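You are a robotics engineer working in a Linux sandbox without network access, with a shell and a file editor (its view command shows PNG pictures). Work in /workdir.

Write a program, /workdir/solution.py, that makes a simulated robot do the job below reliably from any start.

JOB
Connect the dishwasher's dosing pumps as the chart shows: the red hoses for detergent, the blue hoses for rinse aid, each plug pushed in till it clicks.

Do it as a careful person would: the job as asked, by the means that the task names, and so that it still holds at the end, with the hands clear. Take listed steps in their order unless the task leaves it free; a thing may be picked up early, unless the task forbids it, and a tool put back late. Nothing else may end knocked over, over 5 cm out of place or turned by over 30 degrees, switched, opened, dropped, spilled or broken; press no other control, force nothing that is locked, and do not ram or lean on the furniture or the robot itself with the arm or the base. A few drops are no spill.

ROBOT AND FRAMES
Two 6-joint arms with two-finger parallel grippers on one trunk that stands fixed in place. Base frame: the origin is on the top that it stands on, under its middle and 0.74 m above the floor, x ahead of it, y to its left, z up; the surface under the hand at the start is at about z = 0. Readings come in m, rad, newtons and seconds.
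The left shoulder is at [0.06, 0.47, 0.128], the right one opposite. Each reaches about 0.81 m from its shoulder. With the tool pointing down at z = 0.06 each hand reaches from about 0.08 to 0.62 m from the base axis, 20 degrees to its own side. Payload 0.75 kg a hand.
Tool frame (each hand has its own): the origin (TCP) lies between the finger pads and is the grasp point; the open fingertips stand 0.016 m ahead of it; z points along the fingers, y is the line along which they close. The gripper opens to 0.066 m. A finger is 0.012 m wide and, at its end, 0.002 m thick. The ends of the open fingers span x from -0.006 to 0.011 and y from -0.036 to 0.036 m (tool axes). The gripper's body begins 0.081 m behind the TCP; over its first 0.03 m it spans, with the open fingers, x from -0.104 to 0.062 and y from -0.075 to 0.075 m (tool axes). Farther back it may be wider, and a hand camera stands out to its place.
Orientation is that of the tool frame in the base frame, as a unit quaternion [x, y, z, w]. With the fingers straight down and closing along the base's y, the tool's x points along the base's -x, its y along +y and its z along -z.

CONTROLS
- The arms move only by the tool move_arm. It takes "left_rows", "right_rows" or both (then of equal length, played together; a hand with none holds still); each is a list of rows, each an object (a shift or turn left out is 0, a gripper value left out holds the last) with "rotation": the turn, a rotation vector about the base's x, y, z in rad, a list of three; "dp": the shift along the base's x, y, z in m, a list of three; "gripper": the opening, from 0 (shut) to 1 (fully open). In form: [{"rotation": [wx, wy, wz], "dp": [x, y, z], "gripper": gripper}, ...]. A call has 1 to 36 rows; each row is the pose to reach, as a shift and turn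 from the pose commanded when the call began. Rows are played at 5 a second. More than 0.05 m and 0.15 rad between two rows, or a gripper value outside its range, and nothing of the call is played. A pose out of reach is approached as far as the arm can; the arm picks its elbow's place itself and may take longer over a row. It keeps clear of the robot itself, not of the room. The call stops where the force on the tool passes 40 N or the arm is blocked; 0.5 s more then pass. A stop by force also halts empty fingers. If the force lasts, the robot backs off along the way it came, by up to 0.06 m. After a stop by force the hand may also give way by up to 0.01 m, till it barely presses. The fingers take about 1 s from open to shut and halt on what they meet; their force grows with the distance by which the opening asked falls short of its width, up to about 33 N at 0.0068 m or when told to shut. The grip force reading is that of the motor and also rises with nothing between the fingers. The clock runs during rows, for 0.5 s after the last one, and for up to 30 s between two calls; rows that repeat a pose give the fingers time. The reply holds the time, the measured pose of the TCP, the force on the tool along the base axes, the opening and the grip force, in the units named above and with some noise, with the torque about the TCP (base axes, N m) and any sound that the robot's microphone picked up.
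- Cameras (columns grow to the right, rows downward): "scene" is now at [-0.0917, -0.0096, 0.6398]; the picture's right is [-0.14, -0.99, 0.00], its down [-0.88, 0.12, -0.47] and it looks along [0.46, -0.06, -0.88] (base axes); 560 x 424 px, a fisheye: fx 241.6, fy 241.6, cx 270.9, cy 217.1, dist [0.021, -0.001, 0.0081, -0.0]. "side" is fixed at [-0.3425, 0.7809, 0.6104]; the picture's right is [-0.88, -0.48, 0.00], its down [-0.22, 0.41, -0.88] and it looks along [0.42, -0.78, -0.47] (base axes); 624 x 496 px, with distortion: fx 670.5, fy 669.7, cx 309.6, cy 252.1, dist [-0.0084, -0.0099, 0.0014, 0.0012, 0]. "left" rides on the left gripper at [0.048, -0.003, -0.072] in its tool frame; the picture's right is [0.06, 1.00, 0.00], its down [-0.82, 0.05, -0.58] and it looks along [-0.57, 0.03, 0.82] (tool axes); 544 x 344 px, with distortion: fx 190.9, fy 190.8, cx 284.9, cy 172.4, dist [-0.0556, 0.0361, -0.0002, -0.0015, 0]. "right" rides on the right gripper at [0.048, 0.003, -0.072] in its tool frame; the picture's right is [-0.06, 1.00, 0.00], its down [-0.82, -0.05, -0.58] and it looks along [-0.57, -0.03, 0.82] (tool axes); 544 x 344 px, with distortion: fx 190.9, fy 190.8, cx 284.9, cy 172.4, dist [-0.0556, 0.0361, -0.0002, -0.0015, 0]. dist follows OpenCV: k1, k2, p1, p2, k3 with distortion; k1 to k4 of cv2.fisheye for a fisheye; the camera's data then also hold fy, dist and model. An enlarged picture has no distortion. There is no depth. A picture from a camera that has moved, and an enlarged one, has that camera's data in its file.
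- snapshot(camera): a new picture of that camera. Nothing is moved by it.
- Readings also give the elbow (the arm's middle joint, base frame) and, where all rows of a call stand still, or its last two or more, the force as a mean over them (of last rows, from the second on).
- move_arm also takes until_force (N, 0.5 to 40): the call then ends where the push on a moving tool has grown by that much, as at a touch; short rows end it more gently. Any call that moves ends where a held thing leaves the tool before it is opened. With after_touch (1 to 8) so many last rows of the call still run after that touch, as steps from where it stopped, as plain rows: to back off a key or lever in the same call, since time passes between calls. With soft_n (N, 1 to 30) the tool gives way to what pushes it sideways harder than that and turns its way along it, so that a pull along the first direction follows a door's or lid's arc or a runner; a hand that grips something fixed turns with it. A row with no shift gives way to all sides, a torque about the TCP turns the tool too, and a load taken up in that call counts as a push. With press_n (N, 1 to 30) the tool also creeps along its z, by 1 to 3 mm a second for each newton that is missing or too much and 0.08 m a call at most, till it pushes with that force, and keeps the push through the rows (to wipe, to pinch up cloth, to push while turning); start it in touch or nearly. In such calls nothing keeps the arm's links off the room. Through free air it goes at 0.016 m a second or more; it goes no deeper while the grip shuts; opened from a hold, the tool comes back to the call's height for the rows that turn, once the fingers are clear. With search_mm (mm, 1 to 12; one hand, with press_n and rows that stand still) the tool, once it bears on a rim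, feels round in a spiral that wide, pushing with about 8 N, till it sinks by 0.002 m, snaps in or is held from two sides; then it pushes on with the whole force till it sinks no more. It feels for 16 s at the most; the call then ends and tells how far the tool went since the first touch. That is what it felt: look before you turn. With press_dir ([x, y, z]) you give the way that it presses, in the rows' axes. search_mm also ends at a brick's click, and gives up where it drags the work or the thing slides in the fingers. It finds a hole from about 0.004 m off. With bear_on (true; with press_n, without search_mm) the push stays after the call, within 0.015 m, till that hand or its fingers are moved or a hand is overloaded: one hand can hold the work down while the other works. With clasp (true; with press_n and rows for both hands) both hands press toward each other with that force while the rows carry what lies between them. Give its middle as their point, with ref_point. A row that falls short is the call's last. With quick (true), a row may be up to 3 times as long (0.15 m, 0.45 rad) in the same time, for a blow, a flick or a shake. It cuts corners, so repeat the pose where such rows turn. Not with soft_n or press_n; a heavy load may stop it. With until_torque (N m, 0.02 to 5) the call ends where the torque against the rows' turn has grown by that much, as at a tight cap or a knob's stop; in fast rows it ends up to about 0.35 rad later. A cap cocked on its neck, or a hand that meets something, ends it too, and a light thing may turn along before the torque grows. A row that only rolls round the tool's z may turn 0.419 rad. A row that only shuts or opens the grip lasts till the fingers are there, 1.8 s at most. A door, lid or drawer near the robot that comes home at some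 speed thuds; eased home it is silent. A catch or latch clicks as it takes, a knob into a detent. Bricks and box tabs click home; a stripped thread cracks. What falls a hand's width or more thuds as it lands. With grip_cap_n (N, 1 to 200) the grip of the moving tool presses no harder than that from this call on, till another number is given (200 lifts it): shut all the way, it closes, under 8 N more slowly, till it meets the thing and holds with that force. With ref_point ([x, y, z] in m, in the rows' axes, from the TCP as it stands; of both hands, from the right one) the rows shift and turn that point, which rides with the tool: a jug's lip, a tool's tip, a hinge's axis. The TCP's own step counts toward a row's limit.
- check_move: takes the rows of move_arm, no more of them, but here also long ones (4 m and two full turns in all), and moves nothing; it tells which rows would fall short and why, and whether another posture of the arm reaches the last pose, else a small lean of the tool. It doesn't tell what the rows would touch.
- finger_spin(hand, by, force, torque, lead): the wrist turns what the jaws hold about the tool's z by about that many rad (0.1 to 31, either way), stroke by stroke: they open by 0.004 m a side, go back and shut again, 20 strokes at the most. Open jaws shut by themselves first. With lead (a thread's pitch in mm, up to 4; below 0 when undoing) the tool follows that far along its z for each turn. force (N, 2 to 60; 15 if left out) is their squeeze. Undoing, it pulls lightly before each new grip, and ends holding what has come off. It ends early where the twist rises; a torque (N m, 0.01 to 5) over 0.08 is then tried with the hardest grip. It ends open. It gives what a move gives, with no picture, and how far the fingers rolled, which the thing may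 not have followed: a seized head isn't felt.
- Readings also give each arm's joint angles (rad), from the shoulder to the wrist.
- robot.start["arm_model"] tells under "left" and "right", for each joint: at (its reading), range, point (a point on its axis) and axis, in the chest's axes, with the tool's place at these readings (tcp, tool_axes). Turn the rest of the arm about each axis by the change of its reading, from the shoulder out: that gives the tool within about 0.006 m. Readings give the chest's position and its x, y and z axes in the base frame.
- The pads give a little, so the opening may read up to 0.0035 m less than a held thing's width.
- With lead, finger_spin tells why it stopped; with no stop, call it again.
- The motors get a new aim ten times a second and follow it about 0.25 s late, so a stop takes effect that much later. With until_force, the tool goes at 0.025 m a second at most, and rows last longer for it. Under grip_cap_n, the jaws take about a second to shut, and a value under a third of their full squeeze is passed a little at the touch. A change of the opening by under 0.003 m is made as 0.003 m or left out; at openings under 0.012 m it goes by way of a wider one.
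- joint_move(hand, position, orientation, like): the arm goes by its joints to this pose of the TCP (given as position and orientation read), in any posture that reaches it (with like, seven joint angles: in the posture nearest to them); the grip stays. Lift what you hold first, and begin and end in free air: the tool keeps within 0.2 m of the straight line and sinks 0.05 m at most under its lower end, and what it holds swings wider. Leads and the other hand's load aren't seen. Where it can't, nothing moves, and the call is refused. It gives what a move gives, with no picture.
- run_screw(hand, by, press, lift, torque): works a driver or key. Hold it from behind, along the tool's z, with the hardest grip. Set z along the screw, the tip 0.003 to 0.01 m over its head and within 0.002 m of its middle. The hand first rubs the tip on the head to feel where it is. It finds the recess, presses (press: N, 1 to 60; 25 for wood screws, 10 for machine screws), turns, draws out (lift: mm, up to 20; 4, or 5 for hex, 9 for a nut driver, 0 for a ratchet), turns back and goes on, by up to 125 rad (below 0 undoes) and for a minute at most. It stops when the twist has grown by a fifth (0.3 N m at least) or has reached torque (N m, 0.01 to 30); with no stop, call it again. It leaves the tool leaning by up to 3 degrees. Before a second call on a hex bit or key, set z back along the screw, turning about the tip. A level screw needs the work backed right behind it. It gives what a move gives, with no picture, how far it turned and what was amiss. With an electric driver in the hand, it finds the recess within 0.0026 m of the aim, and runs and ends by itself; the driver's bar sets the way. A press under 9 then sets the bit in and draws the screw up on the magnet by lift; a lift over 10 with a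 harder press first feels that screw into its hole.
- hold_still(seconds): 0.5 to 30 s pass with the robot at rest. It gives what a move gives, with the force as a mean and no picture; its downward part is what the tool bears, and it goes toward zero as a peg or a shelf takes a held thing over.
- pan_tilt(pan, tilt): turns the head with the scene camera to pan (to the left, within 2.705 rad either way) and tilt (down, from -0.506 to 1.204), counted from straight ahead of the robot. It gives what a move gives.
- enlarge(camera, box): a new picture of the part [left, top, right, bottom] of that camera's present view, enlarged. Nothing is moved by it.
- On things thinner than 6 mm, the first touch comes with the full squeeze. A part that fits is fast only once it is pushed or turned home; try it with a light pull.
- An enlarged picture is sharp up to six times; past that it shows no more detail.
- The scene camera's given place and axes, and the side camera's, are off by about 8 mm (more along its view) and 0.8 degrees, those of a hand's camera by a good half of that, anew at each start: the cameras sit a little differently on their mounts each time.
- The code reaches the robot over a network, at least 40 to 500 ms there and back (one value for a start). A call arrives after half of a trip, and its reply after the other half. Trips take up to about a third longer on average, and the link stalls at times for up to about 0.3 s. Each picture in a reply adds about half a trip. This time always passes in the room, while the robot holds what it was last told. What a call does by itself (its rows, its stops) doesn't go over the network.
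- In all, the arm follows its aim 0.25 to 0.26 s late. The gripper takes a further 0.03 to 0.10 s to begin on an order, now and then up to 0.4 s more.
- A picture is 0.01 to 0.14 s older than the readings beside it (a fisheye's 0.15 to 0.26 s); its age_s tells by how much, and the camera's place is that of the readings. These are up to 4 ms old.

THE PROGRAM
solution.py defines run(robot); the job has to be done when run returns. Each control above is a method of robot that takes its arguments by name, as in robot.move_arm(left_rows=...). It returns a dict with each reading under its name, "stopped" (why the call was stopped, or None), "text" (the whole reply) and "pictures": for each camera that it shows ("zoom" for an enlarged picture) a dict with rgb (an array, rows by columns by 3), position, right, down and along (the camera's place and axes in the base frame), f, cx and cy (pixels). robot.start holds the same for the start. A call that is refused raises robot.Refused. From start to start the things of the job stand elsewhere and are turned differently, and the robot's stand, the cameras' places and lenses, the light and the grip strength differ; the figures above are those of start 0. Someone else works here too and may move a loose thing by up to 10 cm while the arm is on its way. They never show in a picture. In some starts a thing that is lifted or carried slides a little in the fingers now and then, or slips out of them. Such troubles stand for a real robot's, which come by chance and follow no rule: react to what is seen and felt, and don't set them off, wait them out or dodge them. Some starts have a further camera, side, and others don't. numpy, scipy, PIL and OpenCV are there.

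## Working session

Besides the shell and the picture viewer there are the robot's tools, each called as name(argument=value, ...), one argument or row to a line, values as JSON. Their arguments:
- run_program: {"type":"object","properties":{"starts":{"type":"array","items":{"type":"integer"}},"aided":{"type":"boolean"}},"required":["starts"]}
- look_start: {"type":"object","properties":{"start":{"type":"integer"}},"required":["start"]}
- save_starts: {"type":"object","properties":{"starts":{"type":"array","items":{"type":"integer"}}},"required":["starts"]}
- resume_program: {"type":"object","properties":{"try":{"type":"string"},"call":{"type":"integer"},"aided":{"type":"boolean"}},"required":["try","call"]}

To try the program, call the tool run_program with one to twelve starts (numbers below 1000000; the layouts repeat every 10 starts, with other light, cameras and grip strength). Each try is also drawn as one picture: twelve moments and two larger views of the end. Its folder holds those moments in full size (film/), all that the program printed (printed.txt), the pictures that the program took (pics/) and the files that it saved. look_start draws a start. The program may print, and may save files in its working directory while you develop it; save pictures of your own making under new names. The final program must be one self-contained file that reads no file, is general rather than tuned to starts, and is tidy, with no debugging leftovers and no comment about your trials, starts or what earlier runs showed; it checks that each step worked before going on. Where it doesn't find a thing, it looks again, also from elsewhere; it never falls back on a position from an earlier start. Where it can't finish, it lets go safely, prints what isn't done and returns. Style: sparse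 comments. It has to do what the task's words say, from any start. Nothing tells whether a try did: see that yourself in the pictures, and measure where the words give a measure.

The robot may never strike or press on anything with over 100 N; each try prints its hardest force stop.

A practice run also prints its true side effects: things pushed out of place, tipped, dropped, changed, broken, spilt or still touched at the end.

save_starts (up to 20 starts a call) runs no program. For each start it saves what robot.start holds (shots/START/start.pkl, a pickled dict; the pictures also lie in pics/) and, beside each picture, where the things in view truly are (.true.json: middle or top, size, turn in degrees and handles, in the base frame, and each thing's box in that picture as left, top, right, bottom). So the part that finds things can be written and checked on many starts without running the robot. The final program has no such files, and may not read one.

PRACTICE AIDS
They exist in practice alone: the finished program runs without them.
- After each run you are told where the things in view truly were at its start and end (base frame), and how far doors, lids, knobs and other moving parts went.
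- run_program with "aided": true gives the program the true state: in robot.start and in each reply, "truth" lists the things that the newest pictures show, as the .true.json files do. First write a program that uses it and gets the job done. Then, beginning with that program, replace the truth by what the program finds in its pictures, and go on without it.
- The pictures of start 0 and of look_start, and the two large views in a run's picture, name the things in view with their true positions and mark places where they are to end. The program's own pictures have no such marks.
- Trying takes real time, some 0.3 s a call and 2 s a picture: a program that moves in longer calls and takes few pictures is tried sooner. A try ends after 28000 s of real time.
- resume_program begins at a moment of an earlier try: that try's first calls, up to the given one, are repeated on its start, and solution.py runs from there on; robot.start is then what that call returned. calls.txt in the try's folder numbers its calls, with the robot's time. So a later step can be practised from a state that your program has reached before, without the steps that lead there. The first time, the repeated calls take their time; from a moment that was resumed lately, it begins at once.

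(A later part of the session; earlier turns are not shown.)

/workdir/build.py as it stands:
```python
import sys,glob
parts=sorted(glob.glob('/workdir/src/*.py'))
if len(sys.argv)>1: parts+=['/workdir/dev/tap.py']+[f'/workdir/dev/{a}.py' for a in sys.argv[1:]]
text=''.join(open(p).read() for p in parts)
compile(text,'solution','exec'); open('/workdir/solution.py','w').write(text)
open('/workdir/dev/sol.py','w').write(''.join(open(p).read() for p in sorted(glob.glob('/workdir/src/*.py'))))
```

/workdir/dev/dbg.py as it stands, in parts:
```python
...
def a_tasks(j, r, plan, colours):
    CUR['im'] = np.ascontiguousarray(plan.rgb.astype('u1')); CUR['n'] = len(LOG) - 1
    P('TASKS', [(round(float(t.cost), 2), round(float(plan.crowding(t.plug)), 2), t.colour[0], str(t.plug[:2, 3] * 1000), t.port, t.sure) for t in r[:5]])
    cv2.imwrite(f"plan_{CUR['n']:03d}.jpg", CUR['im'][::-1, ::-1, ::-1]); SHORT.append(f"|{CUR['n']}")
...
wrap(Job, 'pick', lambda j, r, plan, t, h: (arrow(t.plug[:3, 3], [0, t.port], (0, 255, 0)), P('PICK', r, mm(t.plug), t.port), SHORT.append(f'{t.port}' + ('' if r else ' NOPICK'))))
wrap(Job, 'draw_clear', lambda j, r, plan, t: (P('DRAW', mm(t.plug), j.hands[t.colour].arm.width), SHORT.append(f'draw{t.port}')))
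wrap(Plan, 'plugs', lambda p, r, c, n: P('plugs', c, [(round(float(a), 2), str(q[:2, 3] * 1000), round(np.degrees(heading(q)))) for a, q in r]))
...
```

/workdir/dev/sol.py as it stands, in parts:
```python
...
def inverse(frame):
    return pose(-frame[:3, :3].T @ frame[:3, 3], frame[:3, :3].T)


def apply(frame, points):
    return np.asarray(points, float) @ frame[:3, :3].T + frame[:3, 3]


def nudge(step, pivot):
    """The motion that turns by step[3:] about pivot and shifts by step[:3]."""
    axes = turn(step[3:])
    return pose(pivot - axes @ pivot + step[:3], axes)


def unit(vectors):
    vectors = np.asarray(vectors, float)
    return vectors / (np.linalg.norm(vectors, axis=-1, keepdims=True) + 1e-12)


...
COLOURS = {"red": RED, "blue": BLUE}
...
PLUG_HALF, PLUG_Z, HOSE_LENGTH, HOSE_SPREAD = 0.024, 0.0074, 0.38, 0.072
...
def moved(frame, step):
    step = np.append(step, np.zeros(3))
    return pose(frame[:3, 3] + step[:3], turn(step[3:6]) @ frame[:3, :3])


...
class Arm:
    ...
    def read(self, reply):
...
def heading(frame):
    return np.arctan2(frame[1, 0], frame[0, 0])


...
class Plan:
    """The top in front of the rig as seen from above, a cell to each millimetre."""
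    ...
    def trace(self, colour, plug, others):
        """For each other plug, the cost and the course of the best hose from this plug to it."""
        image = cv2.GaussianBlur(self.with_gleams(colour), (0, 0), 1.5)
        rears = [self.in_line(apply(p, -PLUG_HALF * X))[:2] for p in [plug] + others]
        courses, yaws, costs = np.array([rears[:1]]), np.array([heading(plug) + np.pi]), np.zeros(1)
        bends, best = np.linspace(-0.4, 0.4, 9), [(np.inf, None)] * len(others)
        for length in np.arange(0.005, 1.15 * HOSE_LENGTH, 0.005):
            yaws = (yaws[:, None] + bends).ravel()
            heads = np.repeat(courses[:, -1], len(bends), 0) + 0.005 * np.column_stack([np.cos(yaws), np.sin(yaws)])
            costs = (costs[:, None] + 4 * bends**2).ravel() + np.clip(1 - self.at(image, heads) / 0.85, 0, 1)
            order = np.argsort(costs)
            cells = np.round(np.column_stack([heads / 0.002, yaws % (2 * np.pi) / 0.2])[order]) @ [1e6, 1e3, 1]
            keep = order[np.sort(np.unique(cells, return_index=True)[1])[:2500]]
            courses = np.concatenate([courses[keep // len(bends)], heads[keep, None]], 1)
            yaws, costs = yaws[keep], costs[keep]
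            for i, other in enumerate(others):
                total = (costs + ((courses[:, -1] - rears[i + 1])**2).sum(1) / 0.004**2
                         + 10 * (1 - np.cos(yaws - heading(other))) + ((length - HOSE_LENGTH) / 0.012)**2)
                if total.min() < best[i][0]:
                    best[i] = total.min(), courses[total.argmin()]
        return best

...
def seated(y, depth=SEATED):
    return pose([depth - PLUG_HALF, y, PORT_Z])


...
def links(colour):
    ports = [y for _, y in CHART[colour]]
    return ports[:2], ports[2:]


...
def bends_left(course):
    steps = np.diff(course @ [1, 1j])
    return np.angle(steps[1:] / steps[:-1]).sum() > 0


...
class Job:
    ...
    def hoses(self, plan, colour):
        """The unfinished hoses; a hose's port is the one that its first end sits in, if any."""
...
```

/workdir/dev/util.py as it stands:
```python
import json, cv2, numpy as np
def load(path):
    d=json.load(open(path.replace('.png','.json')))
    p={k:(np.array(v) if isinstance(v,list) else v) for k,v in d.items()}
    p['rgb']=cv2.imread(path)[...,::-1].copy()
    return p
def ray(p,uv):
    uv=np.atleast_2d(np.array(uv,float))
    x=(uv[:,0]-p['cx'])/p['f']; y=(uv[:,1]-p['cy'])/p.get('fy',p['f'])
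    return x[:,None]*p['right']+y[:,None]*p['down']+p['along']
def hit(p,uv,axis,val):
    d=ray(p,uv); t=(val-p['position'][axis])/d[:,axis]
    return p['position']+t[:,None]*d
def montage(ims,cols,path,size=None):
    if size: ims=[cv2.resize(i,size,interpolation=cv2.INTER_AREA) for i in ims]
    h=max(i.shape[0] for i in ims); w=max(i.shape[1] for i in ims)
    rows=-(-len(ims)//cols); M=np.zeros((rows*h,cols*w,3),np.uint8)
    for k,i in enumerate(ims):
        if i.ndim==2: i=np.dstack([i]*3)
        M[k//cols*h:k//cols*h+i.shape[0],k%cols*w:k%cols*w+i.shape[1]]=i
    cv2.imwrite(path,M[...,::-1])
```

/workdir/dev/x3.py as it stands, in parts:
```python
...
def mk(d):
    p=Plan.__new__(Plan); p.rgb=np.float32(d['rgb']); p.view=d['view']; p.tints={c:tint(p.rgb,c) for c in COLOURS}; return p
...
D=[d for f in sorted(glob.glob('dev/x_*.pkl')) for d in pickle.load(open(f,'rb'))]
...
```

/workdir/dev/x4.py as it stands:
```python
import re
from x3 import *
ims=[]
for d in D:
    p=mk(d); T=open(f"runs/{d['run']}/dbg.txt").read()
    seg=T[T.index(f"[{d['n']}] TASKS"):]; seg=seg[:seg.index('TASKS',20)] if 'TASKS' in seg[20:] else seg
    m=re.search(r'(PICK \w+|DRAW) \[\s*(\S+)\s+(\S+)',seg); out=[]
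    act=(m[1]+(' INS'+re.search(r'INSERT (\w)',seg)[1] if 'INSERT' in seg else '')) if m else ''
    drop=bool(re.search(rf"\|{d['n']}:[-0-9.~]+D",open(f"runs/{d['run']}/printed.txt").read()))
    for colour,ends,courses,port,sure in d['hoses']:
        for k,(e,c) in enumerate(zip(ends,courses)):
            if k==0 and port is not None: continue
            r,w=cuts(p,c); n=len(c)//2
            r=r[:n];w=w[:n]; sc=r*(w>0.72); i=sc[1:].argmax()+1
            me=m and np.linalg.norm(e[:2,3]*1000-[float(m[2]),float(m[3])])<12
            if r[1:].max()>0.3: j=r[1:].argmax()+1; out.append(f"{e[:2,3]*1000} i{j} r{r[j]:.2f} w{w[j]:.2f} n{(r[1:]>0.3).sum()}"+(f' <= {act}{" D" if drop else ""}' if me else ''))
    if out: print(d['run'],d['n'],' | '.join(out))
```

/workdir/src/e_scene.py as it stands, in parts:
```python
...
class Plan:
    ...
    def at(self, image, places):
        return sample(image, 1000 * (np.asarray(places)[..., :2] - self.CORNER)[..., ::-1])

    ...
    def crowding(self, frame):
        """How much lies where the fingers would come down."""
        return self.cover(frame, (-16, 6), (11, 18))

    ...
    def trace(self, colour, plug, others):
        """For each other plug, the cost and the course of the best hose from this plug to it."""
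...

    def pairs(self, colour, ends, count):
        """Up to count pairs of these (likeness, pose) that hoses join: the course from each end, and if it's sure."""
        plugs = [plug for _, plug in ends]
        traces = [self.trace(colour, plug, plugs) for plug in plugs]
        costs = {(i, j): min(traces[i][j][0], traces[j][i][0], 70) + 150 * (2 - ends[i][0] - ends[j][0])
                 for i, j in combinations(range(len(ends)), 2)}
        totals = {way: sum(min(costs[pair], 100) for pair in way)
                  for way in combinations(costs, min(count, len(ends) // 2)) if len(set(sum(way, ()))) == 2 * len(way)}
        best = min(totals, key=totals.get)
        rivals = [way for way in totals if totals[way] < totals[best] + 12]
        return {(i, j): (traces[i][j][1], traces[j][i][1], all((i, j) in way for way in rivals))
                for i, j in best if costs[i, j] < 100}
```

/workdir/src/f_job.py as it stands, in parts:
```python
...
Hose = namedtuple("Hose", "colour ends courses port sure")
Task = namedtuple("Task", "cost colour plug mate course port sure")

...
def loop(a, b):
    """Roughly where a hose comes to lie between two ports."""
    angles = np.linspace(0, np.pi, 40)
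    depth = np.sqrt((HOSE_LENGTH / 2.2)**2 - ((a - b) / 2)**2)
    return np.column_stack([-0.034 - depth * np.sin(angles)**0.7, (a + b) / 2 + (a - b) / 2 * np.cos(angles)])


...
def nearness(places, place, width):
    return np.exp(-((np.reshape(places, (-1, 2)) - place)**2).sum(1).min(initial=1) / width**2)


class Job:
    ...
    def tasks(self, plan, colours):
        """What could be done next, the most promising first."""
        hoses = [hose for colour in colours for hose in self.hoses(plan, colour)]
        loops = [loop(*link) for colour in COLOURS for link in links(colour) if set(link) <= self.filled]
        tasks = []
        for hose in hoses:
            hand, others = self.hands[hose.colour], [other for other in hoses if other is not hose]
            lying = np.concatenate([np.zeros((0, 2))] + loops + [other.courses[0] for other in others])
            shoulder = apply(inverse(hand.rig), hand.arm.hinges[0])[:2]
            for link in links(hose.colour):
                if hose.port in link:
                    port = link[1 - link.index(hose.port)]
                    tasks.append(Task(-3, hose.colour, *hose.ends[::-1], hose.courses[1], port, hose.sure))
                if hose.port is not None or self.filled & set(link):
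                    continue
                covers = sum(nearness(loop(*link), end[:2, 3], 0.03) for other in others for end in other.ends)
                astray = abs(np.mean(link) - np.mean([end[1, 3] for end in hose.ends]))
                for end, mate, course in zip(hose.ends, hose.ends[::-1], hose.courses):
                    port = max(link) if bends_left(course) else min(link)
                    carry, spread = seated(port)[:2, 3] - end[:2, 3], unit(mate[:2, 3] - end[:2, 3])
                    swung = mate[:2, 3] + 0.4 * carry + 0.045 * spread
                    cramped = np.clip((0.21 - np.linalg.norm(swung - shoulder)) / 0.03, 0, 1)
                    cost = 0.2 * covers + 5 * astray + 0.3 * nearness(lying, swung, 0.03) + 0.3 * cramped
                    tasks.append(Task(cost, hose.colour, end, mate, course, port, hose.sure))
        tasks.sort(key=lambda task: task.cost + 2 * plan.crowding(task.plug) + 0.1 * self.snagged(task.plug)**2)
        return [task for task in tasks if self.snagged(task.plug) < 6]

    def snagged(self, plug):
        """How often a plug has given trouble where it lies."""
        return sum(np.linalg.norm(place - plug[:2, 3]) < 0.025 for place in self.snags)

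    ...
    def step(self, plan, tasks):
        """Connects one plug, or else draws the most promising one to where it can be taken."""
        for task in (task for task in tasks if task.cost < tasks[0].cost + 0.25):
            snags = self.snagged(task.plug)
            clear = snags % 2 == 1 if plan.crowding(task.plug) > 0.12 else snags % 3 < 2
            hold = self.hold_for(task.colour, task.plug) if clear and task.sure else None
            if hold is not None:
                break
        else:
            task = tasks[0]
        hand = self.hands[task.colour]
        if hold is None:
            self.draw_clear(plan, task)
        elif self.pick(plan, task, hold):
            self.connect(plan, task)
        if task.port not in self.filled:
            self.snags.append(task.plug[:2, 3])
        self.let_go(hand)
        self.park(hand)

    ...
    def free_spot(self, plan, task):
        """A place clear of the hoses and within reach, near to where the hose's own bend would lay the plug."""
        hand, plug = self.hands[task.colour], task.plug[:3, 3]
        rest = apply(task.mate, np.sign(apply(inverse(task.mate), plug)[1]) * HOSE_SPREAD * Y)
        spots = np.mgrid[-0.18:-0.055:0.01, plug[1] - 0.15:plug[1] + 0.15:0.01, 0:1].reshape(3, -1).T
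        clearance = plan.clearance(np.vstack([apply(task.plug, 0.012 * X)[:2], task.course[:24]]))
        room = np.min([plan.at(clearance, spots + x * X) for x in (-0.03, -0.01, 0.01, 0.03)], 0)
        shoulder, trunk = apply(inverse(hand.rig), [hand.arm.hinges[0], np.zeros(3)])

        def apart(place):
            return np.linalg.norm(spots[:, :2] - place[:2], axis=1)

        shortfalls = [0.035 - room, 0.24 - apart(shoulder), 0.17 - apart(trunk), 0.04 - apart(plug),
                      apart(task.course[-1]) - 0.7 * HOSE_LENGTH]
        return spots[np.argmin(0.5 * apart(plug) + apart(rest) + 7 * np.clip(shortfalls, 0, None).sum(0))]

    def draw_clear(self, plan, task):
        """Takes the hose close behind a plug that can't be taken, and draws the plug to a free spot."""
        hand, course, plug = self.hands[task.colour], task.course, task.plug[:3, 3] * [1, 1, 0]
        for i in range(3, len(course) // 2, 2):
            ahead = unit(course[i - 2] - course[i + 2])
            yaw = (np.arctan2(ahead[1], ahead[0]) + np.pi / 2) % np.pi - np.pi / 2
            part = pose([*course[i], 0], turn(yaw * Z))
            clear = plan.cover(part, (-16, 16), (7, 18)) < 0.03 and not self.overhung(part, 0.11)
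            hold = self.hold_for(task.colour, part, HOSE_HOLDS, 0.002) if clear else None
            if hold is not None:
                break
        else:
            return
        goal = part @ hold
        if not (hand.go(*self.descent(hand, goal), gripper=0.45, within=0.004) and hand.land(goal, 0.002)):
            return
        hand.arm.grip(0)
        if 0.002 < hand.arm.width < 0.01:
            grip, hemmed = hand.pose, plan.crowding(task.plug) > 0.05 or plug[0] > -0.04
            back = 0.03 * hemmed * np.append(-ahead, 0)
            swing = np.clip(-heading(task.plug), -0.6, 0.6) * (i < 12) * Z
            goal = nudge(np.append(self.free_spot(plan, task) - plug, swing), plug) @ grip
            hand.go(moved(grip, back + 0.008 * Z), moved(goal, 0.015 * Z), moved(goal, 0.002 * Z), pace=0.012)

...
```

```bash
cd /workdir; sed -i '2a np.set_printoptions(precision=0,suppress=True)' dev/x4.py; python3 dev/x4.py | cut -c1-170
```

```text
027_start50 323 [-47.  50.] i24 r0.68 w0.49 n2
027_start50 342 [-48.  50.] i24 r0.70 w0.48 n3
027_start50 382 [-47.  50.] i24 r0.68 w0.49 n2
027_start51 421 [ -13. -208.] i4 r0.47 w0.62 n1
027_start57 232 [ -41. -177.] i5 r0.46 w0.67 n6
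027_start57 256 [ -41. -177.] i5 r0.47 w0.68 n6
027_start57 299 [ -41. -177.] i5 r0.47 w0.67 n6
027_start57 346 [ -41. -177.] i5 r0.46 w0.67 n6
027_start57 389 [ -21. -185.] i9 r0.41 w0.64 n2 <= DRAW
028_start60 374 [-46.  55.] i24 r0.74 w0.59 n3
028_start60 416 [-46.  55.] i24 r0.75 w0.59 n3 <= PICK True D
028_start60 438 [-47.  32.] i24 r0.68 w0.51 n3
028_start65 28 [-155. -283.] i2 r0.37 w0.77 n2
028_start65 86 [ -58. -112.] i36 r0.75 w0.81 n2
028_start65 123 [ -57. -111.] i36 r0.88 w0.81 n3
028_start65 224 [-47. -27.] i3 r0.30 w0.69 n1 <= PICK True
028_start65 244 [-33. 277.] i16 r0.92 w1.00 n15 | [-11. 431.] i1 r0.88 w1.00 n16 | [-437.  -94.] i28 r0.86 w1.00 n17 | [-336.  -76.] i18 r0.73 w0.99 n15
028_start65 561 [-21. -32.] i5 r0.93 w0.73 n5
028_start65 614 [-30. 275.] i3 r0.88 w0.16 n2 | [-431.  -93.] i6 r0.78 w1.00 n12 | [-336.  -76.] i16 r0.82 w0.97 n10
028_start65 626 [-33. 282.] i3 r0.82 w0.16 n2 | [-343.  -75.] i23 r0.85 w0.82 n15 | [-429.  -29.] i22 r0.78 w1.00 n12
028_start65 638 [-154. -284.] i1 r0.37 w0.87 n2
028_start69 86 [ -93. -297.] i38 r0.34 w0.74 n1 <= PICK True D | [-44. -99.] i30 r0.70 w0.82 n6
028_start69 117 [-44. -99.] i27 r0.35 w0.74 n1
029_start65 28 [-155. -283.] i2 r0.37 w0.77 n2
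029_start65 336 [-154. -284.] i1 r0.36 w0.87 n2
029_start65 379 [-154. -284.] i1 r0.37 w0.87 n2
029_start75 28 [-155. -282.] i1 r0.36 w0.83 n1
029_start75 341 [-155. -282.] i1 r0.36 w0.83 n1
029_start75 383 [-155. -282.] i1 r0.36 w0.83 n1
029_start75 394 [-123. -280.] i7 r0.42 w0.67 n5
029_start85 28 [-153. -284.] i4 r0.46 w0.73 n2
029_start85 279 [-153. -284.] i1 r0.32 w0.77 n1
029_start85 297 [-153. -284.] i4 r0.51 w0.81 n1
029_start85 338 [-153. -284.] i4 r0.50 w0.81 n1
029_start85 350 [-121. -276.] i7 r0.49 w0.78 n2 <= PICK True D
029_start85 367 [ -43. -140.] i4 r0.45 w0.78 n3
029_start95 28 [-155. -282.] i1 r0.33 w0.84 n1
029_start95 310 [ -27. -111.] i1 r0.32 w0.55 n1 <= PICK True D
029_start95 330 [-155. -282.] i1 r0.34 w0.84 n1
029_start95 372 [-155. -282.] i1 r0.32 w0.84 n1
031_start105 28 [-155. -283.] i2 r0.31 w0.79 n1
031_start105 246 [-155. -283.] i2 r0.32 w0.79 n1
031_start105 287 [-155. -283.] i2 r0.30 w0.78 n1
031_start105 298 [-126. -279.] i7 r0.48 w0.77 n1 <= PICK True INST
031_start105 350 [   1. -112.] i9 r0.45 w0.56 n1 <= DRAW
031_start105 406 [ -57. -109.] i14 r0.79 w0.77 n6 <= PICK False
031_start105 414 [ -57. -109.] i14 r0.74 w0.80 n5 <= PICK False
031_start105 422 [ -57. -109.] i9 r0.76 w0.78 n5 <= DRAW
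031_start105 431 [ -57. -109.] i9 r0.77 w0.78 n5 <= PICK True INSF
031_start105 452 [-52. -74.] i9 r0.46 w0.80 n1 | [-189.  -97.] i30 r0.81 w0.12 n5
031_start105 463 [-189.  -97.] i30 r0.78 w0.16 n5
031_start105 590 [-54. -74.] i9 r0.36 w0.82 n1 | [-190.  -99.] i30 r0.82 w0.13 n5
031_start105 600 [-190.  -99.] i30 r0.87 w0.17 n4
031_start105 611 [-190.  -99.] i30 r0.75 w0.16 n5
031_start105 622 [-190.  -99.] i30 r0.83 w0.16 n4
031_start105 632 [-190.  -99.] i30 r0.84 w0.18 n6
031_start105 643 [-54. -74.] i9 r0.35 w0.82 n2 | [-190.  -99.] i30 r0.81 w0.14 n4
031_start105 654 [-54. -74.] i17 r0.30 w0.82 n1 | [-190.  -99.] i30 r0.83 w0.23 n6
031_start105 708 [-190.  -99.] i30 r0.77 w0.21 n4
031_start105 719 [-190.  -99.] i29 r0.64 w0.45 n5
031_start105 730 [-54. -74.] i17 r0.32 w0.81 n1 | [-190.  -99.] i30 r0.67 w0.10 n6
```

```bash
cd /workdir; python3 - <<'E'
import re,glob
def sub(f,a,b):
    s=open(f).read(); assert s.count(a)==1,(f,a,s.count(a)); open(f,'w').write(s.replace(a,b))
sub('src/e_scene.py','''    def pairs(self''','''    def roughness(self, place, way):
        """How much the hoses' shading changes along a way; at a crossing, little along the upper hose."""
        spots, tints = place + np.mgrid[-3:4, -3:4].reshape(2, -1).T / 1000, sum(self.tints.values())
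        sides = np.array([spots + 0.001 * way, spots - 0.001 * way])
        ahead, back = np.log(self.at(self.rgb, sides).max(-1) + 20)
        return np.average((ahead - back)**2, weights=self.at(tints, sides).prod(0) + 1e-3)

    def buried(self, course, others):
        """How many points of a course lie before the last place near its start where it passes under a hose."""
        count = 0
        for other in others + [course[30:]]:
            gaps = np.linalg.norm(course[:20, None] - other, axis=2)
            i, j = np.unravel_index(gaps.argmin(), gaps.shape)
            own, theirs = (self.roughness((course[i] + other[j]) / 2, unit(np.gradient(line, axis=0)[k]))
                           for line, k in ((course, i), (other, j)))
            if gaps[i, j] < 0.004 and own > 2 * theirs:
                count = max(count, i + 1)
        return count

    def pairs(self''')
cr=[]
for f in sorted(glob.glob('runs/02[3-9]_*/dbg.txt')):
    T=open(f).read().split('TASKS ')[1:]
    for seg in T:
        m=re.search(r'PICK (\w+) \[\s*(\S+)\s+(\S+)',seg)
        if not m: continue
        for c,x,y in re.findall(r"\(\S+, (\S+), '[rb]', '\[\s*(\S+)\s+([^\]]+)\]'",seg.split('\n')[0]):
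            if abs(float(x)-float(m[2]))+abs(float(y)-float(m[3]))<20:
                if float(c)>0.05: cr.append((float(c),m[1][0]))
                break
print(sorted(cr))
E
python3 build.py; cat > dev/x5.py <<'E'
from x3 import *
np.set_printoptions(precision=0,suppress=True)
for d in D[int(sys.argv[1])::2]:
    p=mk(d); out=[]
    loops=[p.trace(c,seated(a),[seated(b)])[0][1] for c in COLOURS for a,b in links(c) if {a,b}<=d['filled'] and a<0.15]
    for h in d['hoses']:
        colour,ends,courses,port,sure=h
        for k,(e,c) in enumerate(zip(ends,courses)):
            if k==0 and port is not None or len(c)<33: continue
            b=p.buried(c,loops+[o[2][0] for o in d['hoses'] if o is not h])
            if b: out.append(f"{e[:2,3]*1000} {b}")
    if out: print(d['run'],d['n'],' | '.join(out))
E
export OMP_NUM_THREADS=1 OPENBLAS_NUM_THREADS=1; (python3 dev/x5.py 0 & python3 dev/x5.py 1; wait) | sort -k1,1 -k2,2n | awk '{if($1!=p)printf "\n%s:",$1; p=$1; $1=""; printf "%s;",$0}'
```

```text
[(0.08, 'T'), (0.11, 'T'), (0.11, 'T'), (0.12, 'T'), (0.12, 'T'), (0.12, 'T'), (0.13, 'T'), (0.15, 'T'), (0.2, 'T'), (0.2, 'T'), (0.51, 'F')]

027_start50: 401 [ -16. -161.] 2;
027_start57: 232 [ -41. -177.] 5 | [ -44. -142.] 20; 256 [ -41. -177.] 5; 299 [ -41. -177.] 5 | [ -44. -142.] 20; 346 [ -41. -177.] 5; 389 [ -21. -185.] 7;
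028_start65: 28 [-155. -283.] 3; 244 [-11. 431.] 2; 305 [-52. -27.] 2; 638 [-154. -284.] 3;
028_start69: 117 [-44. -99.] 20;
029_start65: 28 [-155. -283.] 3; 336 [-154. -284.] 4; 379 [-154. -284.] 4;
029_start75: 28 [-155. -282.] 3; 341 [-155. -282.] 3; 383 [-155. -282.] 3; 394 [-123. -280.] 7;
029_start85: 297 [-153. -284.] 4; 338 [-153. -284.] 4; 350 [-121. -276.] 7; 367 [ -43. -140.] 5;
029_start95: 28 [-155. -282.] 3; 330 [-155. -282.] 3;
031_start105: 28 [-155. -283.] 3; 246 [-155. -283.] 3; 287 [-155. -283.] 3; 298 [-126. -279.] 7; 406 [ -57. -109.] 15; 414 [ -57. -109.] 15; 422 [ -57. -109.] 15; 431 [ -57. -109.] 15; 590 [-190. -99.] 12;
```

```bash
cd /workdir; cat > dev/x6.py <<'E'
from x3 import *
np.set_printoptions(precision=1,suppress=True); ims=[]
for d in D:
    p=mk(d)
    for h in d['hoses']:
        colour,ends,courses,port,sure=h
        for k,(e,c) in enumerate(zip(ends,courses)):
            if np.linalg.norm(e[:2,3]-[-.155,-.283])<0.005:
                o=c[30:]; gaps=np.linalg.norm(c[:20,None]-o,axis=2); i,j=np.unravel_index(gaps.argmin(),gaps.shape)
                u,v=unit(np.gradient(c,axis=0)[i]),unit(np.gradient(o,axis=0)[j]); pl=(c[i]+o[j])/2
                r=p.roughness(pl,u)/p.roughness(pl,v)
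                print(d['run'],d['n'],i,len(o)-j,f'{gaps[i,j]*1000:.1f}',pl*1000,np.degrees(np.arctan2(u[1],u[0])).round(),np.degrees(np.arctan2(v[1],v[0])).round(),f'{r:.1f}')
                if r<4:
                    im=cv2.resize((255*(p.rgb/255)**0.7).astype('u1')[240:360,170:290],None,fx=4,fy=4,interpolation=cv2.INTER_CUBIC)
                    for q in c: cv2.circle(im,tuple(map(int,(((q-Plan.CORNER)*1000-[240,170]+0.5)*4)[::-1])),2,(255,255,0),-1)
                    ims.append(im[::-1,::-1])
montage(ims,3,'pics/a.png')
E
python3 dev/x6.py
```

```text
028_start65 28 2 4 1.5 [-178.1 -257.1] 132.0 -2.0 10.7
028_start65 638 2 4 0.5 [-176.6 -258.6] 132.0 -7.0 11.4
029_start65 28 2 4 0.9 [-177.4 -258. ] 132.0 -7.0 26.8
029_start65 336 3 4 1.9 [-179.8 -255.9] 135.0 -5.0 4.8
029_start65 379 3 5 1.2 [-180.7 -254.9] 135.0 -7.0 3.1
029_start75 28 2 4 2.0 [-178.7 -256.2] 138.0 -5.0 11.3
029_start75 341 2 4 1.9 [-177.3 -257.5] 138.0 -10.0 22.3
029_start75 383 2 4 1.4 [-177.5 -257.3] 138.0 -10.0 34.8
029_start85 28 4 5 2.5 [-183.2 -253.9] 127.0 -4.0 1.9
029_start85 279 3 4 6.2 [-180.6 -257.1] 152.0 -25.0 1.3
029_start85 297 3 5 1.3 [-182.  -257.3] 138.0 -1.0 7.5
029_start85 338 3 5 2.5 [-183.  -257.2] 138.0 -4.0 18.5
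029_start95 28 2 4 1.5 [-178.4 -257. ] 135.0 -10.0 9.4
029_start95 310 3 5 1.3 [-182.1 -254.3] 138.0 -5.0 0.5
029_start95 330 2 4 1.9 [-178.5 -256.1] 135.0 -10.0 3.6
029_start95 372 3 5 1.5 [-181.5 -254.5] 138.0 -5.0 0.6
031_start105 28 2 4 0.5 [-177.8 -257.9] 132.0 -7.0 10.6
031_start105 246 2 4 1.2 [-177.2 -257.8] 132.0 -16.0 20.4
031_start105 287 2 4 1.5 [-178.2 -258.3] 132.0 -2.0 3.8
```

View /workdir/pics/a.png

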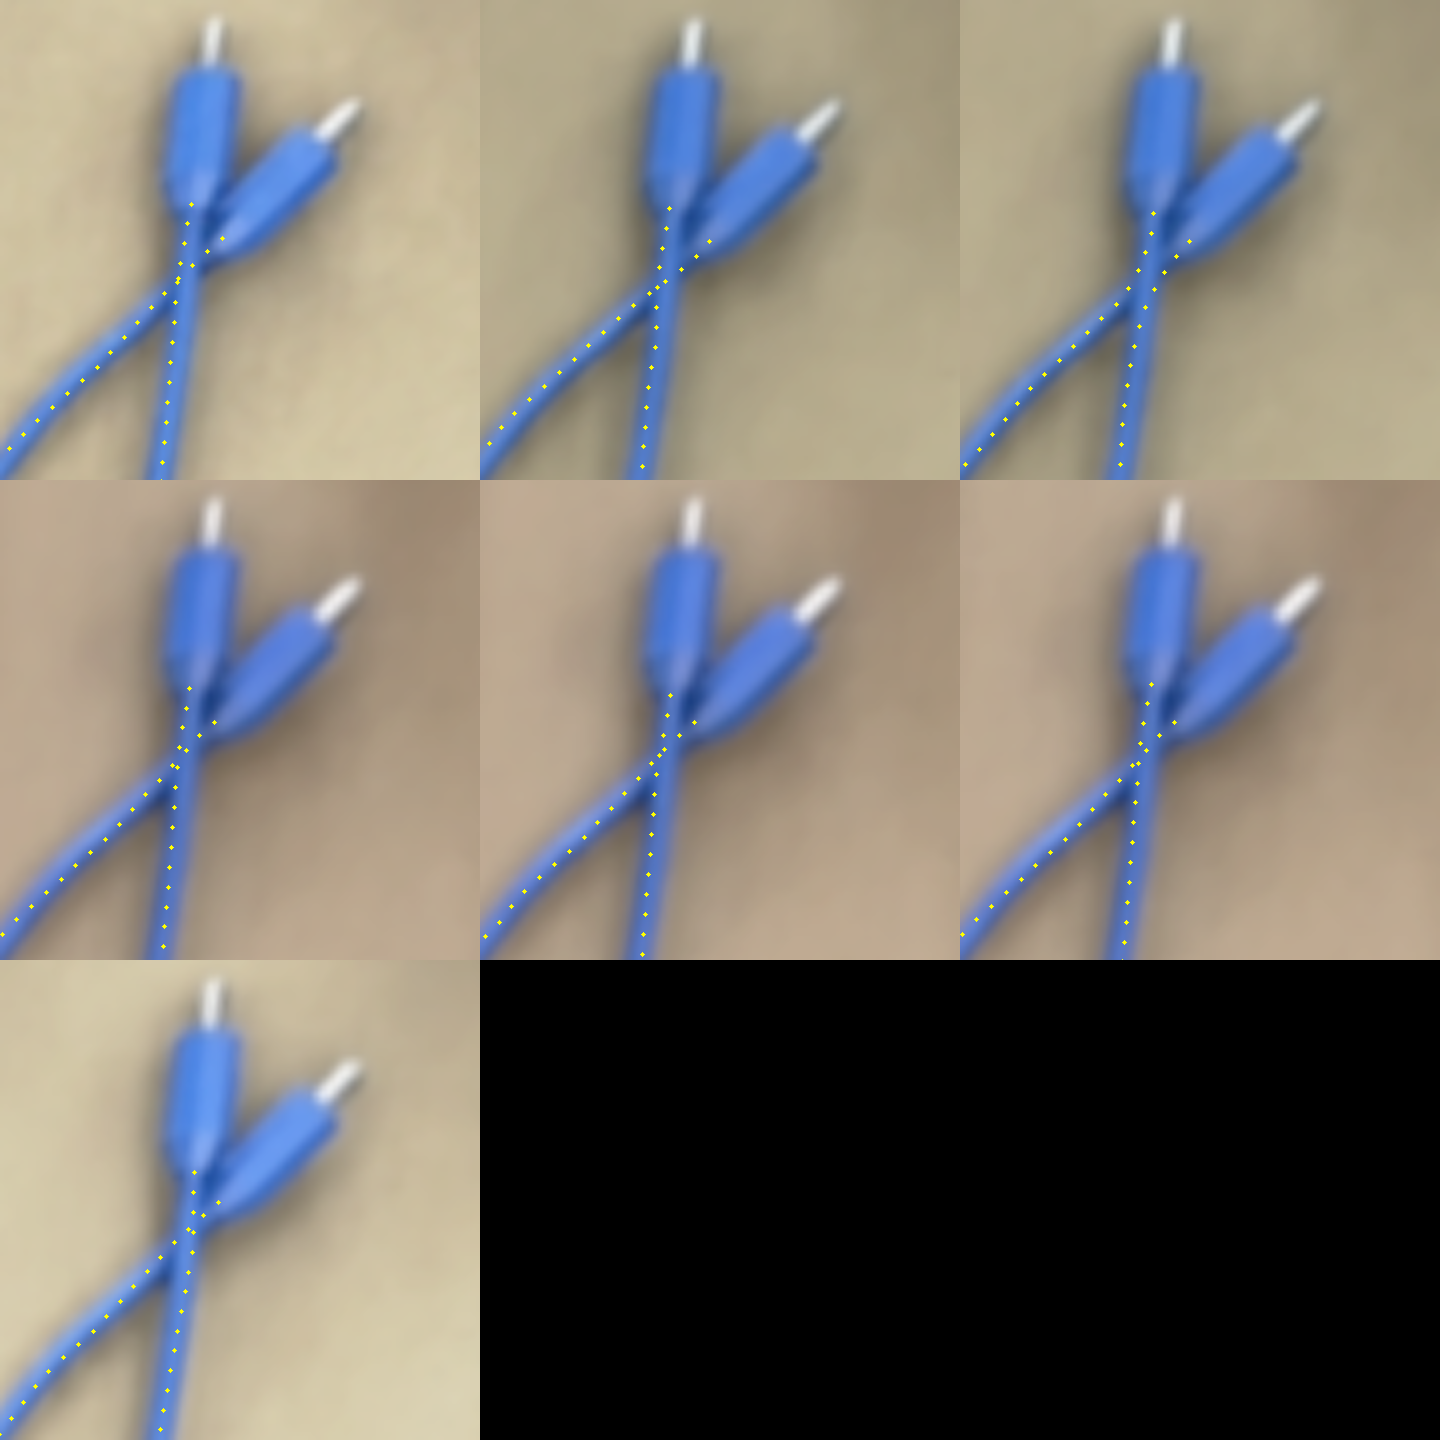

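```bash
cd /workdir; python3 - <<'E'
s=open('src/e_scene.py').read()
a=s.index('    def roughness'); b=s.index('    def pairs')
s=s[:a]+'''    def roughness(self, course, i):
        """How much the shading changes along a course near a point; at a crossing, little on the upper hose."""
        way = unit(np.subtract(*course[np.clip([i + 3, i - 3], 0, len(course) - 1)]))
        lines = np.mgrid[-3:3.5:0.5, -9:10].transpose(1, 2, 0) @ [way[::-1] * [1, -1], way] / 1000
        return np.log(self.at(self.rgb, course[i] + lines) + 20).std(1).sum(-1).min()

    def buried(self, course, others):
        """How many of a course's first points lie before the last place where it passes under a hose."""
        count = 0
        for other in others + [course[30:]]:
            gaps = np.linalg.norm(course[:20, None] - other, axis=2)
            i, j = np.unravel_index(gaps.argmin(), gaps.shape)
            if gaps[i, j] < 0.004 and self.roughness(course, i) > 1.6 * self.roughness(other, j):
                count = max(count, i + 1)
        return count

'''+s[b:]
open('src/e_scene.py','w').write(s)
E
python3 build.py; cat > dev/x6.py <<'E'
from x3 import *
import types
np.set_printoptions(precision=1,suppress=True); src=open('dev/sol.py').read()
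def mod(t):
    S=types.ModuleType('S'); exec(t,S.__dict__); return S
V=[mod(src.replace('4 * bends**2',f'{w} * bends**2')) for w in (4,10)]
for d in D:
    p=mk(d)
    for h in d['hoses']:
        colour,ends,courses,port,sure=h
        for k,(e,c) in enumerate(zip(ends,courses)):
            if np.linalg.norm(e[:2,3]-[-.155,-.283])<0.005:
                out=[]
                for S in V:
                    for a,b in ((e,ends[1-k]),(ends[1-k],e)):
                        cost,c=S.Plan.trace(p,'blue',a,[b])[0]
                        o=c[30:]; gaps=np.linalg.norm(c[:20,None]-o,axis=2); i,j=np.unravel_index(gaps.argmin(),gaps.shape)
                        out.append(f"{cost:4.1f} {int(bends_left(c))} g{gaps[i,j]*1000:.1f} r{p.roughness(c,i)/p.roughness(o,j):4.1f}")
                print(d['run'],f"{d['n']:3d}",' | '.join(out))
E
python3 dev/x6.py
```

```text
028_start65  28  3.5 1 g2.2 r 4.6 |  3.3 0 g1.8 r 0.2 |  7.9 1 g1.2 r 7.5 |  7.6 0 g0.6 r 0.3
028_start65 638  3.4 1 g0.5 r 3.9 |  3.2 0 g1.2 r 0.3 |  7.2 1 g0.9 r 6.1 |  8.1 0 g1.6 r 0.2
029_start65  28  3.3 1 g1.1 r 3.9 |  3.5 0 g2.1 r 0.2 |  7.9 1 g2.0 r 6.9 |  7.4 0 g0.3 r 0.3
029_start65 336  3.3 1 g0.7 r 3.8 |  3.3 0 g1.2 r 0.3 |  7.3 1 g0.7 r 7.3 |  7.8 0 g0.2 r 0.3
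029_start65 379  3.4 1 g0.4 r 5.6 |  3.3 0 g1.9 r 0.2 |  7.5 1 g2.6 r 3.8 |  7.9 0 g2.3 r 0.3
029_start75  28  3.4 1 g0.7 r 4.7 |  3.5 0 g1.1 r 0.1 |  8.5 1 g2.2 r 5.9 |  7.7 0 g1.6 r 0.1
029_start75 341  3.6 1 g1.9 r 5.7 |  3.4 0 g0.3 r 0.1 |  8.8 1 g2.2 r 7.1 |  8.4 0 g2.1 r 0.1
029_start75 383  3.6 0 g3.5 r 0.9 |  3.6 0 g1.0 r 0.1 |  8.5 1 g0.8 r 6.2 |  8.4 0 g2.1 r 0.1
029_start85  28  3.4 1 g1.1 r 5.4 |  3.2 0 g2.5 r 0.2 |  7.8 1 g1.5 r 5.4 |  7.4 0 g2.1 r 0.2
029_start85 279  3.3 1 g1.6 r 4.4 |  3.6 0 g1.8 r 0.2 |  8.2 1 g1.8 r 6.4 |  7.7 0 g1.4 r 0.2
029_start85 297  3.3 1 g0.7 r 7.5 |  3.4 0 g2.5 r 0.1 |  7.5 1 g1.0 r 5.1 |  8.0 0 g1.9 r 0.2
029_start85 338  3.5 1 g1.6 r 5.2 |  3.3 0 g2.0 r 0.1 |  8.0 1 g1.6 r 7.6 |  7.6 0 g1.5 r 0.2
029_start95  28  3.2 1 g1.5 r 4.7 |  3.0 0 g1.7 r 0.2 |  7.5 1 g1.3 r 7.1 |  7.4 0 g0.4 r 0.2
029_start95 310  2.9 1 g1.0 r 4.9 |  2.9 0 g0.2 r 0.2 |  7.1 1 g1.2 r 5.3 |  7.0 0 g1.6 r 0.2
029_start95 330  3.2 1 g1.3 r 4.5 |  2.8 0 g1.1 r 0.2 |  7.3 1 g1.3 r 5.0 |  6.9 0 g1.6 r 0.2
029_start95 372  3.2 1 g1.9 r 4.4 |  2.8 0 g0.4 r 0.2 |  7.6 1 g2.1 r 3.9 |  7.3 0 g2.3 r 0.2
031_start105  28  3.3 1 g0.6 r 1.6 |  3.3 0 g1.7 r 0.4 |  7.5 1 g0.2 r 2.0 |  7.7 0 g1.5 r 0.4
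031_start105 246  3.6 1 g2.0 r 2.5 |  3.0 0 g0.8 r 0.3 |  7.5 1 g0.9 r 2.3 |  7.6 0 g0.2 r 0.3
031_start105 287  3.4 1 g1.1 r 2.2 |  3.6 0 g2.4 r 0.4 |  8.0 1 g1.7 r 7.5 |  8.2 0 g0.8 r 0.4
```

```bash
cd /workdir; python3 - <<'E'
def sub(f,a,b):
    s=open(f).read(); assert s.count(a)==1,(f,a,s.count(a)); open(f,'w').write(s.replace(a,b))
sub('src/e_scene.py','4 * bends**2','10 * bends**2')
sub('src/e_scene.py','> 1.6 * self.roughness','> 1.3 * self.roughness')
E
python3 build.py; cat > dev/x5.py <<'E'
from x3 import *
cv2.setNumThreads(1)
np.set_printoptions(precision=0,suppress=True)
def key(hs): return sorted((tuple(sorted(tuple(np.round(e[:2,3]*50).astype(int).tolist()) for e in h[1])),h[4]) for h in hs)
for d in D[int(sys.argv[1])::2]:
    if d['run']=='028_start65' and d['n']>470 or d['run']=='031_start105' and d['n']>470: continue
    p=mk(d); out=[]; j=Job.__new__(Job); j.filled=d['filled']; hs=j.hoses(p,'blue')
    if key(hs)!=key(d['hoses']): out.append(f"CHANGED {key(d['hoses'])} {key(hs)}")
    loops=[p.trace(c,seated(a),[seated(b)])[0][1] for c in COLOURS for a,b in links(c) if {a,b}<=d['filled'] and a<0.15]
    for h in hs:
        colour,ends,courses,port,sure=h
        for k,(e,c) in enumerate(zip(ends,courses)):
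            if k==0 and port is not None or len(c)<33: continue
            b=p.buried(c,loops+[o[2][0] for o in hs if o is not h])
            if b: out.append(f"{e[:2,3]*1000} {b}")
    if out: print(d['run'],d['n'],' | '.join(out),flush=True)
E
export OMP_NUM_THREADS=1 OPENBLAS_NUM_THREADS=1; (python3 dev/x5.py 0 & python3 dev/x5.py 1; wait) | sort -k1,1 -k2,2n | awk '{if($1!=p)printf "\n%s:",$1; p=$1; $1=""; printf "%s;",$0}'
```

```text
Still running in the background as job /tmp/bash_jobs.1000/14f6b4d0cfa2 (pid 9159).
```

```bash
cd /workdir; python3 - <<'E'
def sub(f,a,b):
    s=open(f).read(); assert s.count(a)==1,(f,a,s.count(a)); open(f,'w').write(s.replace(a,b))
f='src/f_job.py'
sub('src/e_scene.py','others + [course[30:]]','others + [course[len(course) // 2:]]')
sub('src/e_scene.py','course[:20, None]','course[:16, None]')
sub(f,'"cost colour plug mate course port sure"','"cost colour plug mate course buried port sure"')
sub(f,'''        loops = [loop(*link) for colour in COLOURS for link in links(colour) if set(link) <= self.filled]
''','''        loops = [plan.trace(colour, seated(a), [seated(b)])[0][1]
                 for colour in COLOURS for a, b in links(colour) if {a, b} <= self.filled]
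''')
sub(f,'''            lying = np.concatenate([np.zeros((0, 2))] + loops + [other.courses[0] for other in others])
''','''            lying = loops + [other.courses[0] for other in others]
            ways = [(end, mate, course, plan.buried(course, lying))
                    for end, mate, course in zip(hose.ends, hose.ends[::-1], hose.courses)]
''')
sub(f,'''                    port = link[1 - link.index(hose.port)]
                    tasks.append(Task(-3, hose.colour, *hose.ends[::-1], hose.courses[1], port, hose.sure))
''','''                    tasks.append(Task(-3, hose.colour, *ways[1], link[1 - link.index(hose.port)], hose.sure))
''')
sub(f,'''                for end, mate, course in zip(hose.ends, hose.ends[::-1], hose.courses):
                    port =''','''                for end, mate, course, buried in ways:
                    port =''')
sub(f,'''                    cost = 0.2 * covers + 5 * astray + 0.3 * nearness(lying, swung, 0.03) + 0.3 * cramped
                    tasks.append(Task(cost, hose.colour, end, mate, course, port, hose.sure))
''','''                    crossed = max((nearness(other, swung, 0.03) for other in lying), default=0)
                    cost = 0.2 * covers + 5 * astray + 0.3 * crossed + 0.3 * cramped + 0.8 * bool(buried)
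                    tasks.append(Task(cost, hose.colour, end, mate, course, buried, port, hose.sure))
''')
sub(f,'.sum(1).min(initial=1) / width**2','.sum(1).min() / width**2')
sub(f,'''            snags = self.snagged(task.plug)
            clear = snags % 2 == 1 if plan.crowding(task.plug) > 0.12 else snags % 3 < 2
''','''            snags, crowded = self.snagged(task.plug), plan.crowding(task.plug) > 0.16
            clear = snags % 3 == 2 if task.buried else snags % 2 == 1 if crowded else snags % 3 < 2
''')
sub(f,'''rest = apply(task.mate, np.sign(apply(inverse(task.mate), plug)[1]) * HOSE_SPREAD * Y)''','''rest = apply(task.mate, (1 if bends_left(task.course) else -1) * HOSE_SPREAD * Y)''')
sub(f,'for i in range(3, len(course) // 2, 2):','for i in range(task.buried + 3, len(course) // 2, 2):')
sub(f,'''            back = 0.03 * hemmed * np.append(-ahead, 0)
            swing = np.clip(-heading(task.plug), -0.6, 0.6) * (i < 12) * Z
            goal = nudge(np.append(self.free_spot(plan, task) - plug, swing), plug) @ grip
''','''            back = (0.06 if task.buried else 0.03 * hemmed) * np.append(-ahead, 0)
            if task.buried:
                goal = moved(grip, back)
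            else:
                swing = np.clip(-heading(task.plug), -0.6, 0.6) * (i < 12) * Z
                goal = nudge(np.append(self.free_spot(plan, task) - plug, swing), plug) @ grip
''')
sub(f,'''"""Takes the hose close behind a plug that can't be taken, and draws the plug to a free spot."""''','''"""Takes the hose behind a plug that can't be taken; draws it out from under others, or to a free spot."""''')
sub('dev/dbg.py',"t.port, t.sure) for","t.port, t.sure, int(t.buried)) for")
sub('dev/dbg.py',"SHORT.append(f'draw{t.port}')","SHORT.append(f'draw{t.port}' + 'B' * bool(t.buried))")
E
sleep 200; cat /tmp/bash_jobs.1000/14f6b4d0cfa2/stdout
```

```text
027_start50: 401 [ -16. -161.] 2;
027_start57: 232 [ -41. -177.] 5; 256 [ -41. -177.] 5; 299 [ -41. -177.] 5; 346 [ -41. -177.] 5; 389 [ -21. -185.] 7;
027_start59: 214 CHANGED [(((-1, -6), (0, -10)), True)] [(((0, -10), (0, -6)), True)];
028_start65: 28 [-155. -283.] 4; 244 CHANGED [(((-22, -5), (-17, -4)), True), (((-2, 14), (-1, 22)), False)] [(((-22, -5), (-17, -4)), True), (((-2, 14), (0, -2)), False)]; 262 [-52. -27.] 2;
028_start69: 86 [-44. -99.] 16; 117 [-44. -99.] 20;
029_start65: 28 [-155. -283.] 4; 336 [-154. -284.] 4; 379 [-154. -284.] 3;
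029_start75: 28 [-155. -282.] 3; 341 [-155. -282.] 4; 383 [-155. -282.] 4; 394 [-123. -280.] 7;
029_start85: 28 [-153. -284.] 5; 279 [-153. -284.] 4; 297 [-153. -284.] 5; 338 [-153. -284.] 4; 350 [-121. -276.] 7; 367 [ -43. -140.] 5;
029_start95: 28 [-155. -282.] 2; 310 [-155. -282.] 3; 330 [-155. -282.] 3; 372 [-155. -282.] 4;
031_start105: 28 [-155. -283.] 3; 246 [-155. -283.] 3; 287 [-155. -283.] 4; 298 [-126. -279.] 7; 374 CHANGED [(((-7, -8), (0, -7)), False)] [(((0, -7), (0, -6)), False)]; 406 [ -57. -109.] 15; 414 [ -57. -109.] 15; 422 [ -57. -109.] 15; 431 [ -57. -109.] 15; 452 CHANGED [(((-9, -5), (-3, -4)), False)] [(((-3, -4), (0, -7)), True)]; 463 CHANGED [(((-9, -5), (-3, -4)), False)] [(((-3, -4), (0, -7)), True)];
```

```bash
cd /workdir; python3 build.py dbg; awk 'length>120' dev/sol.py
```

```text
(no output)
```

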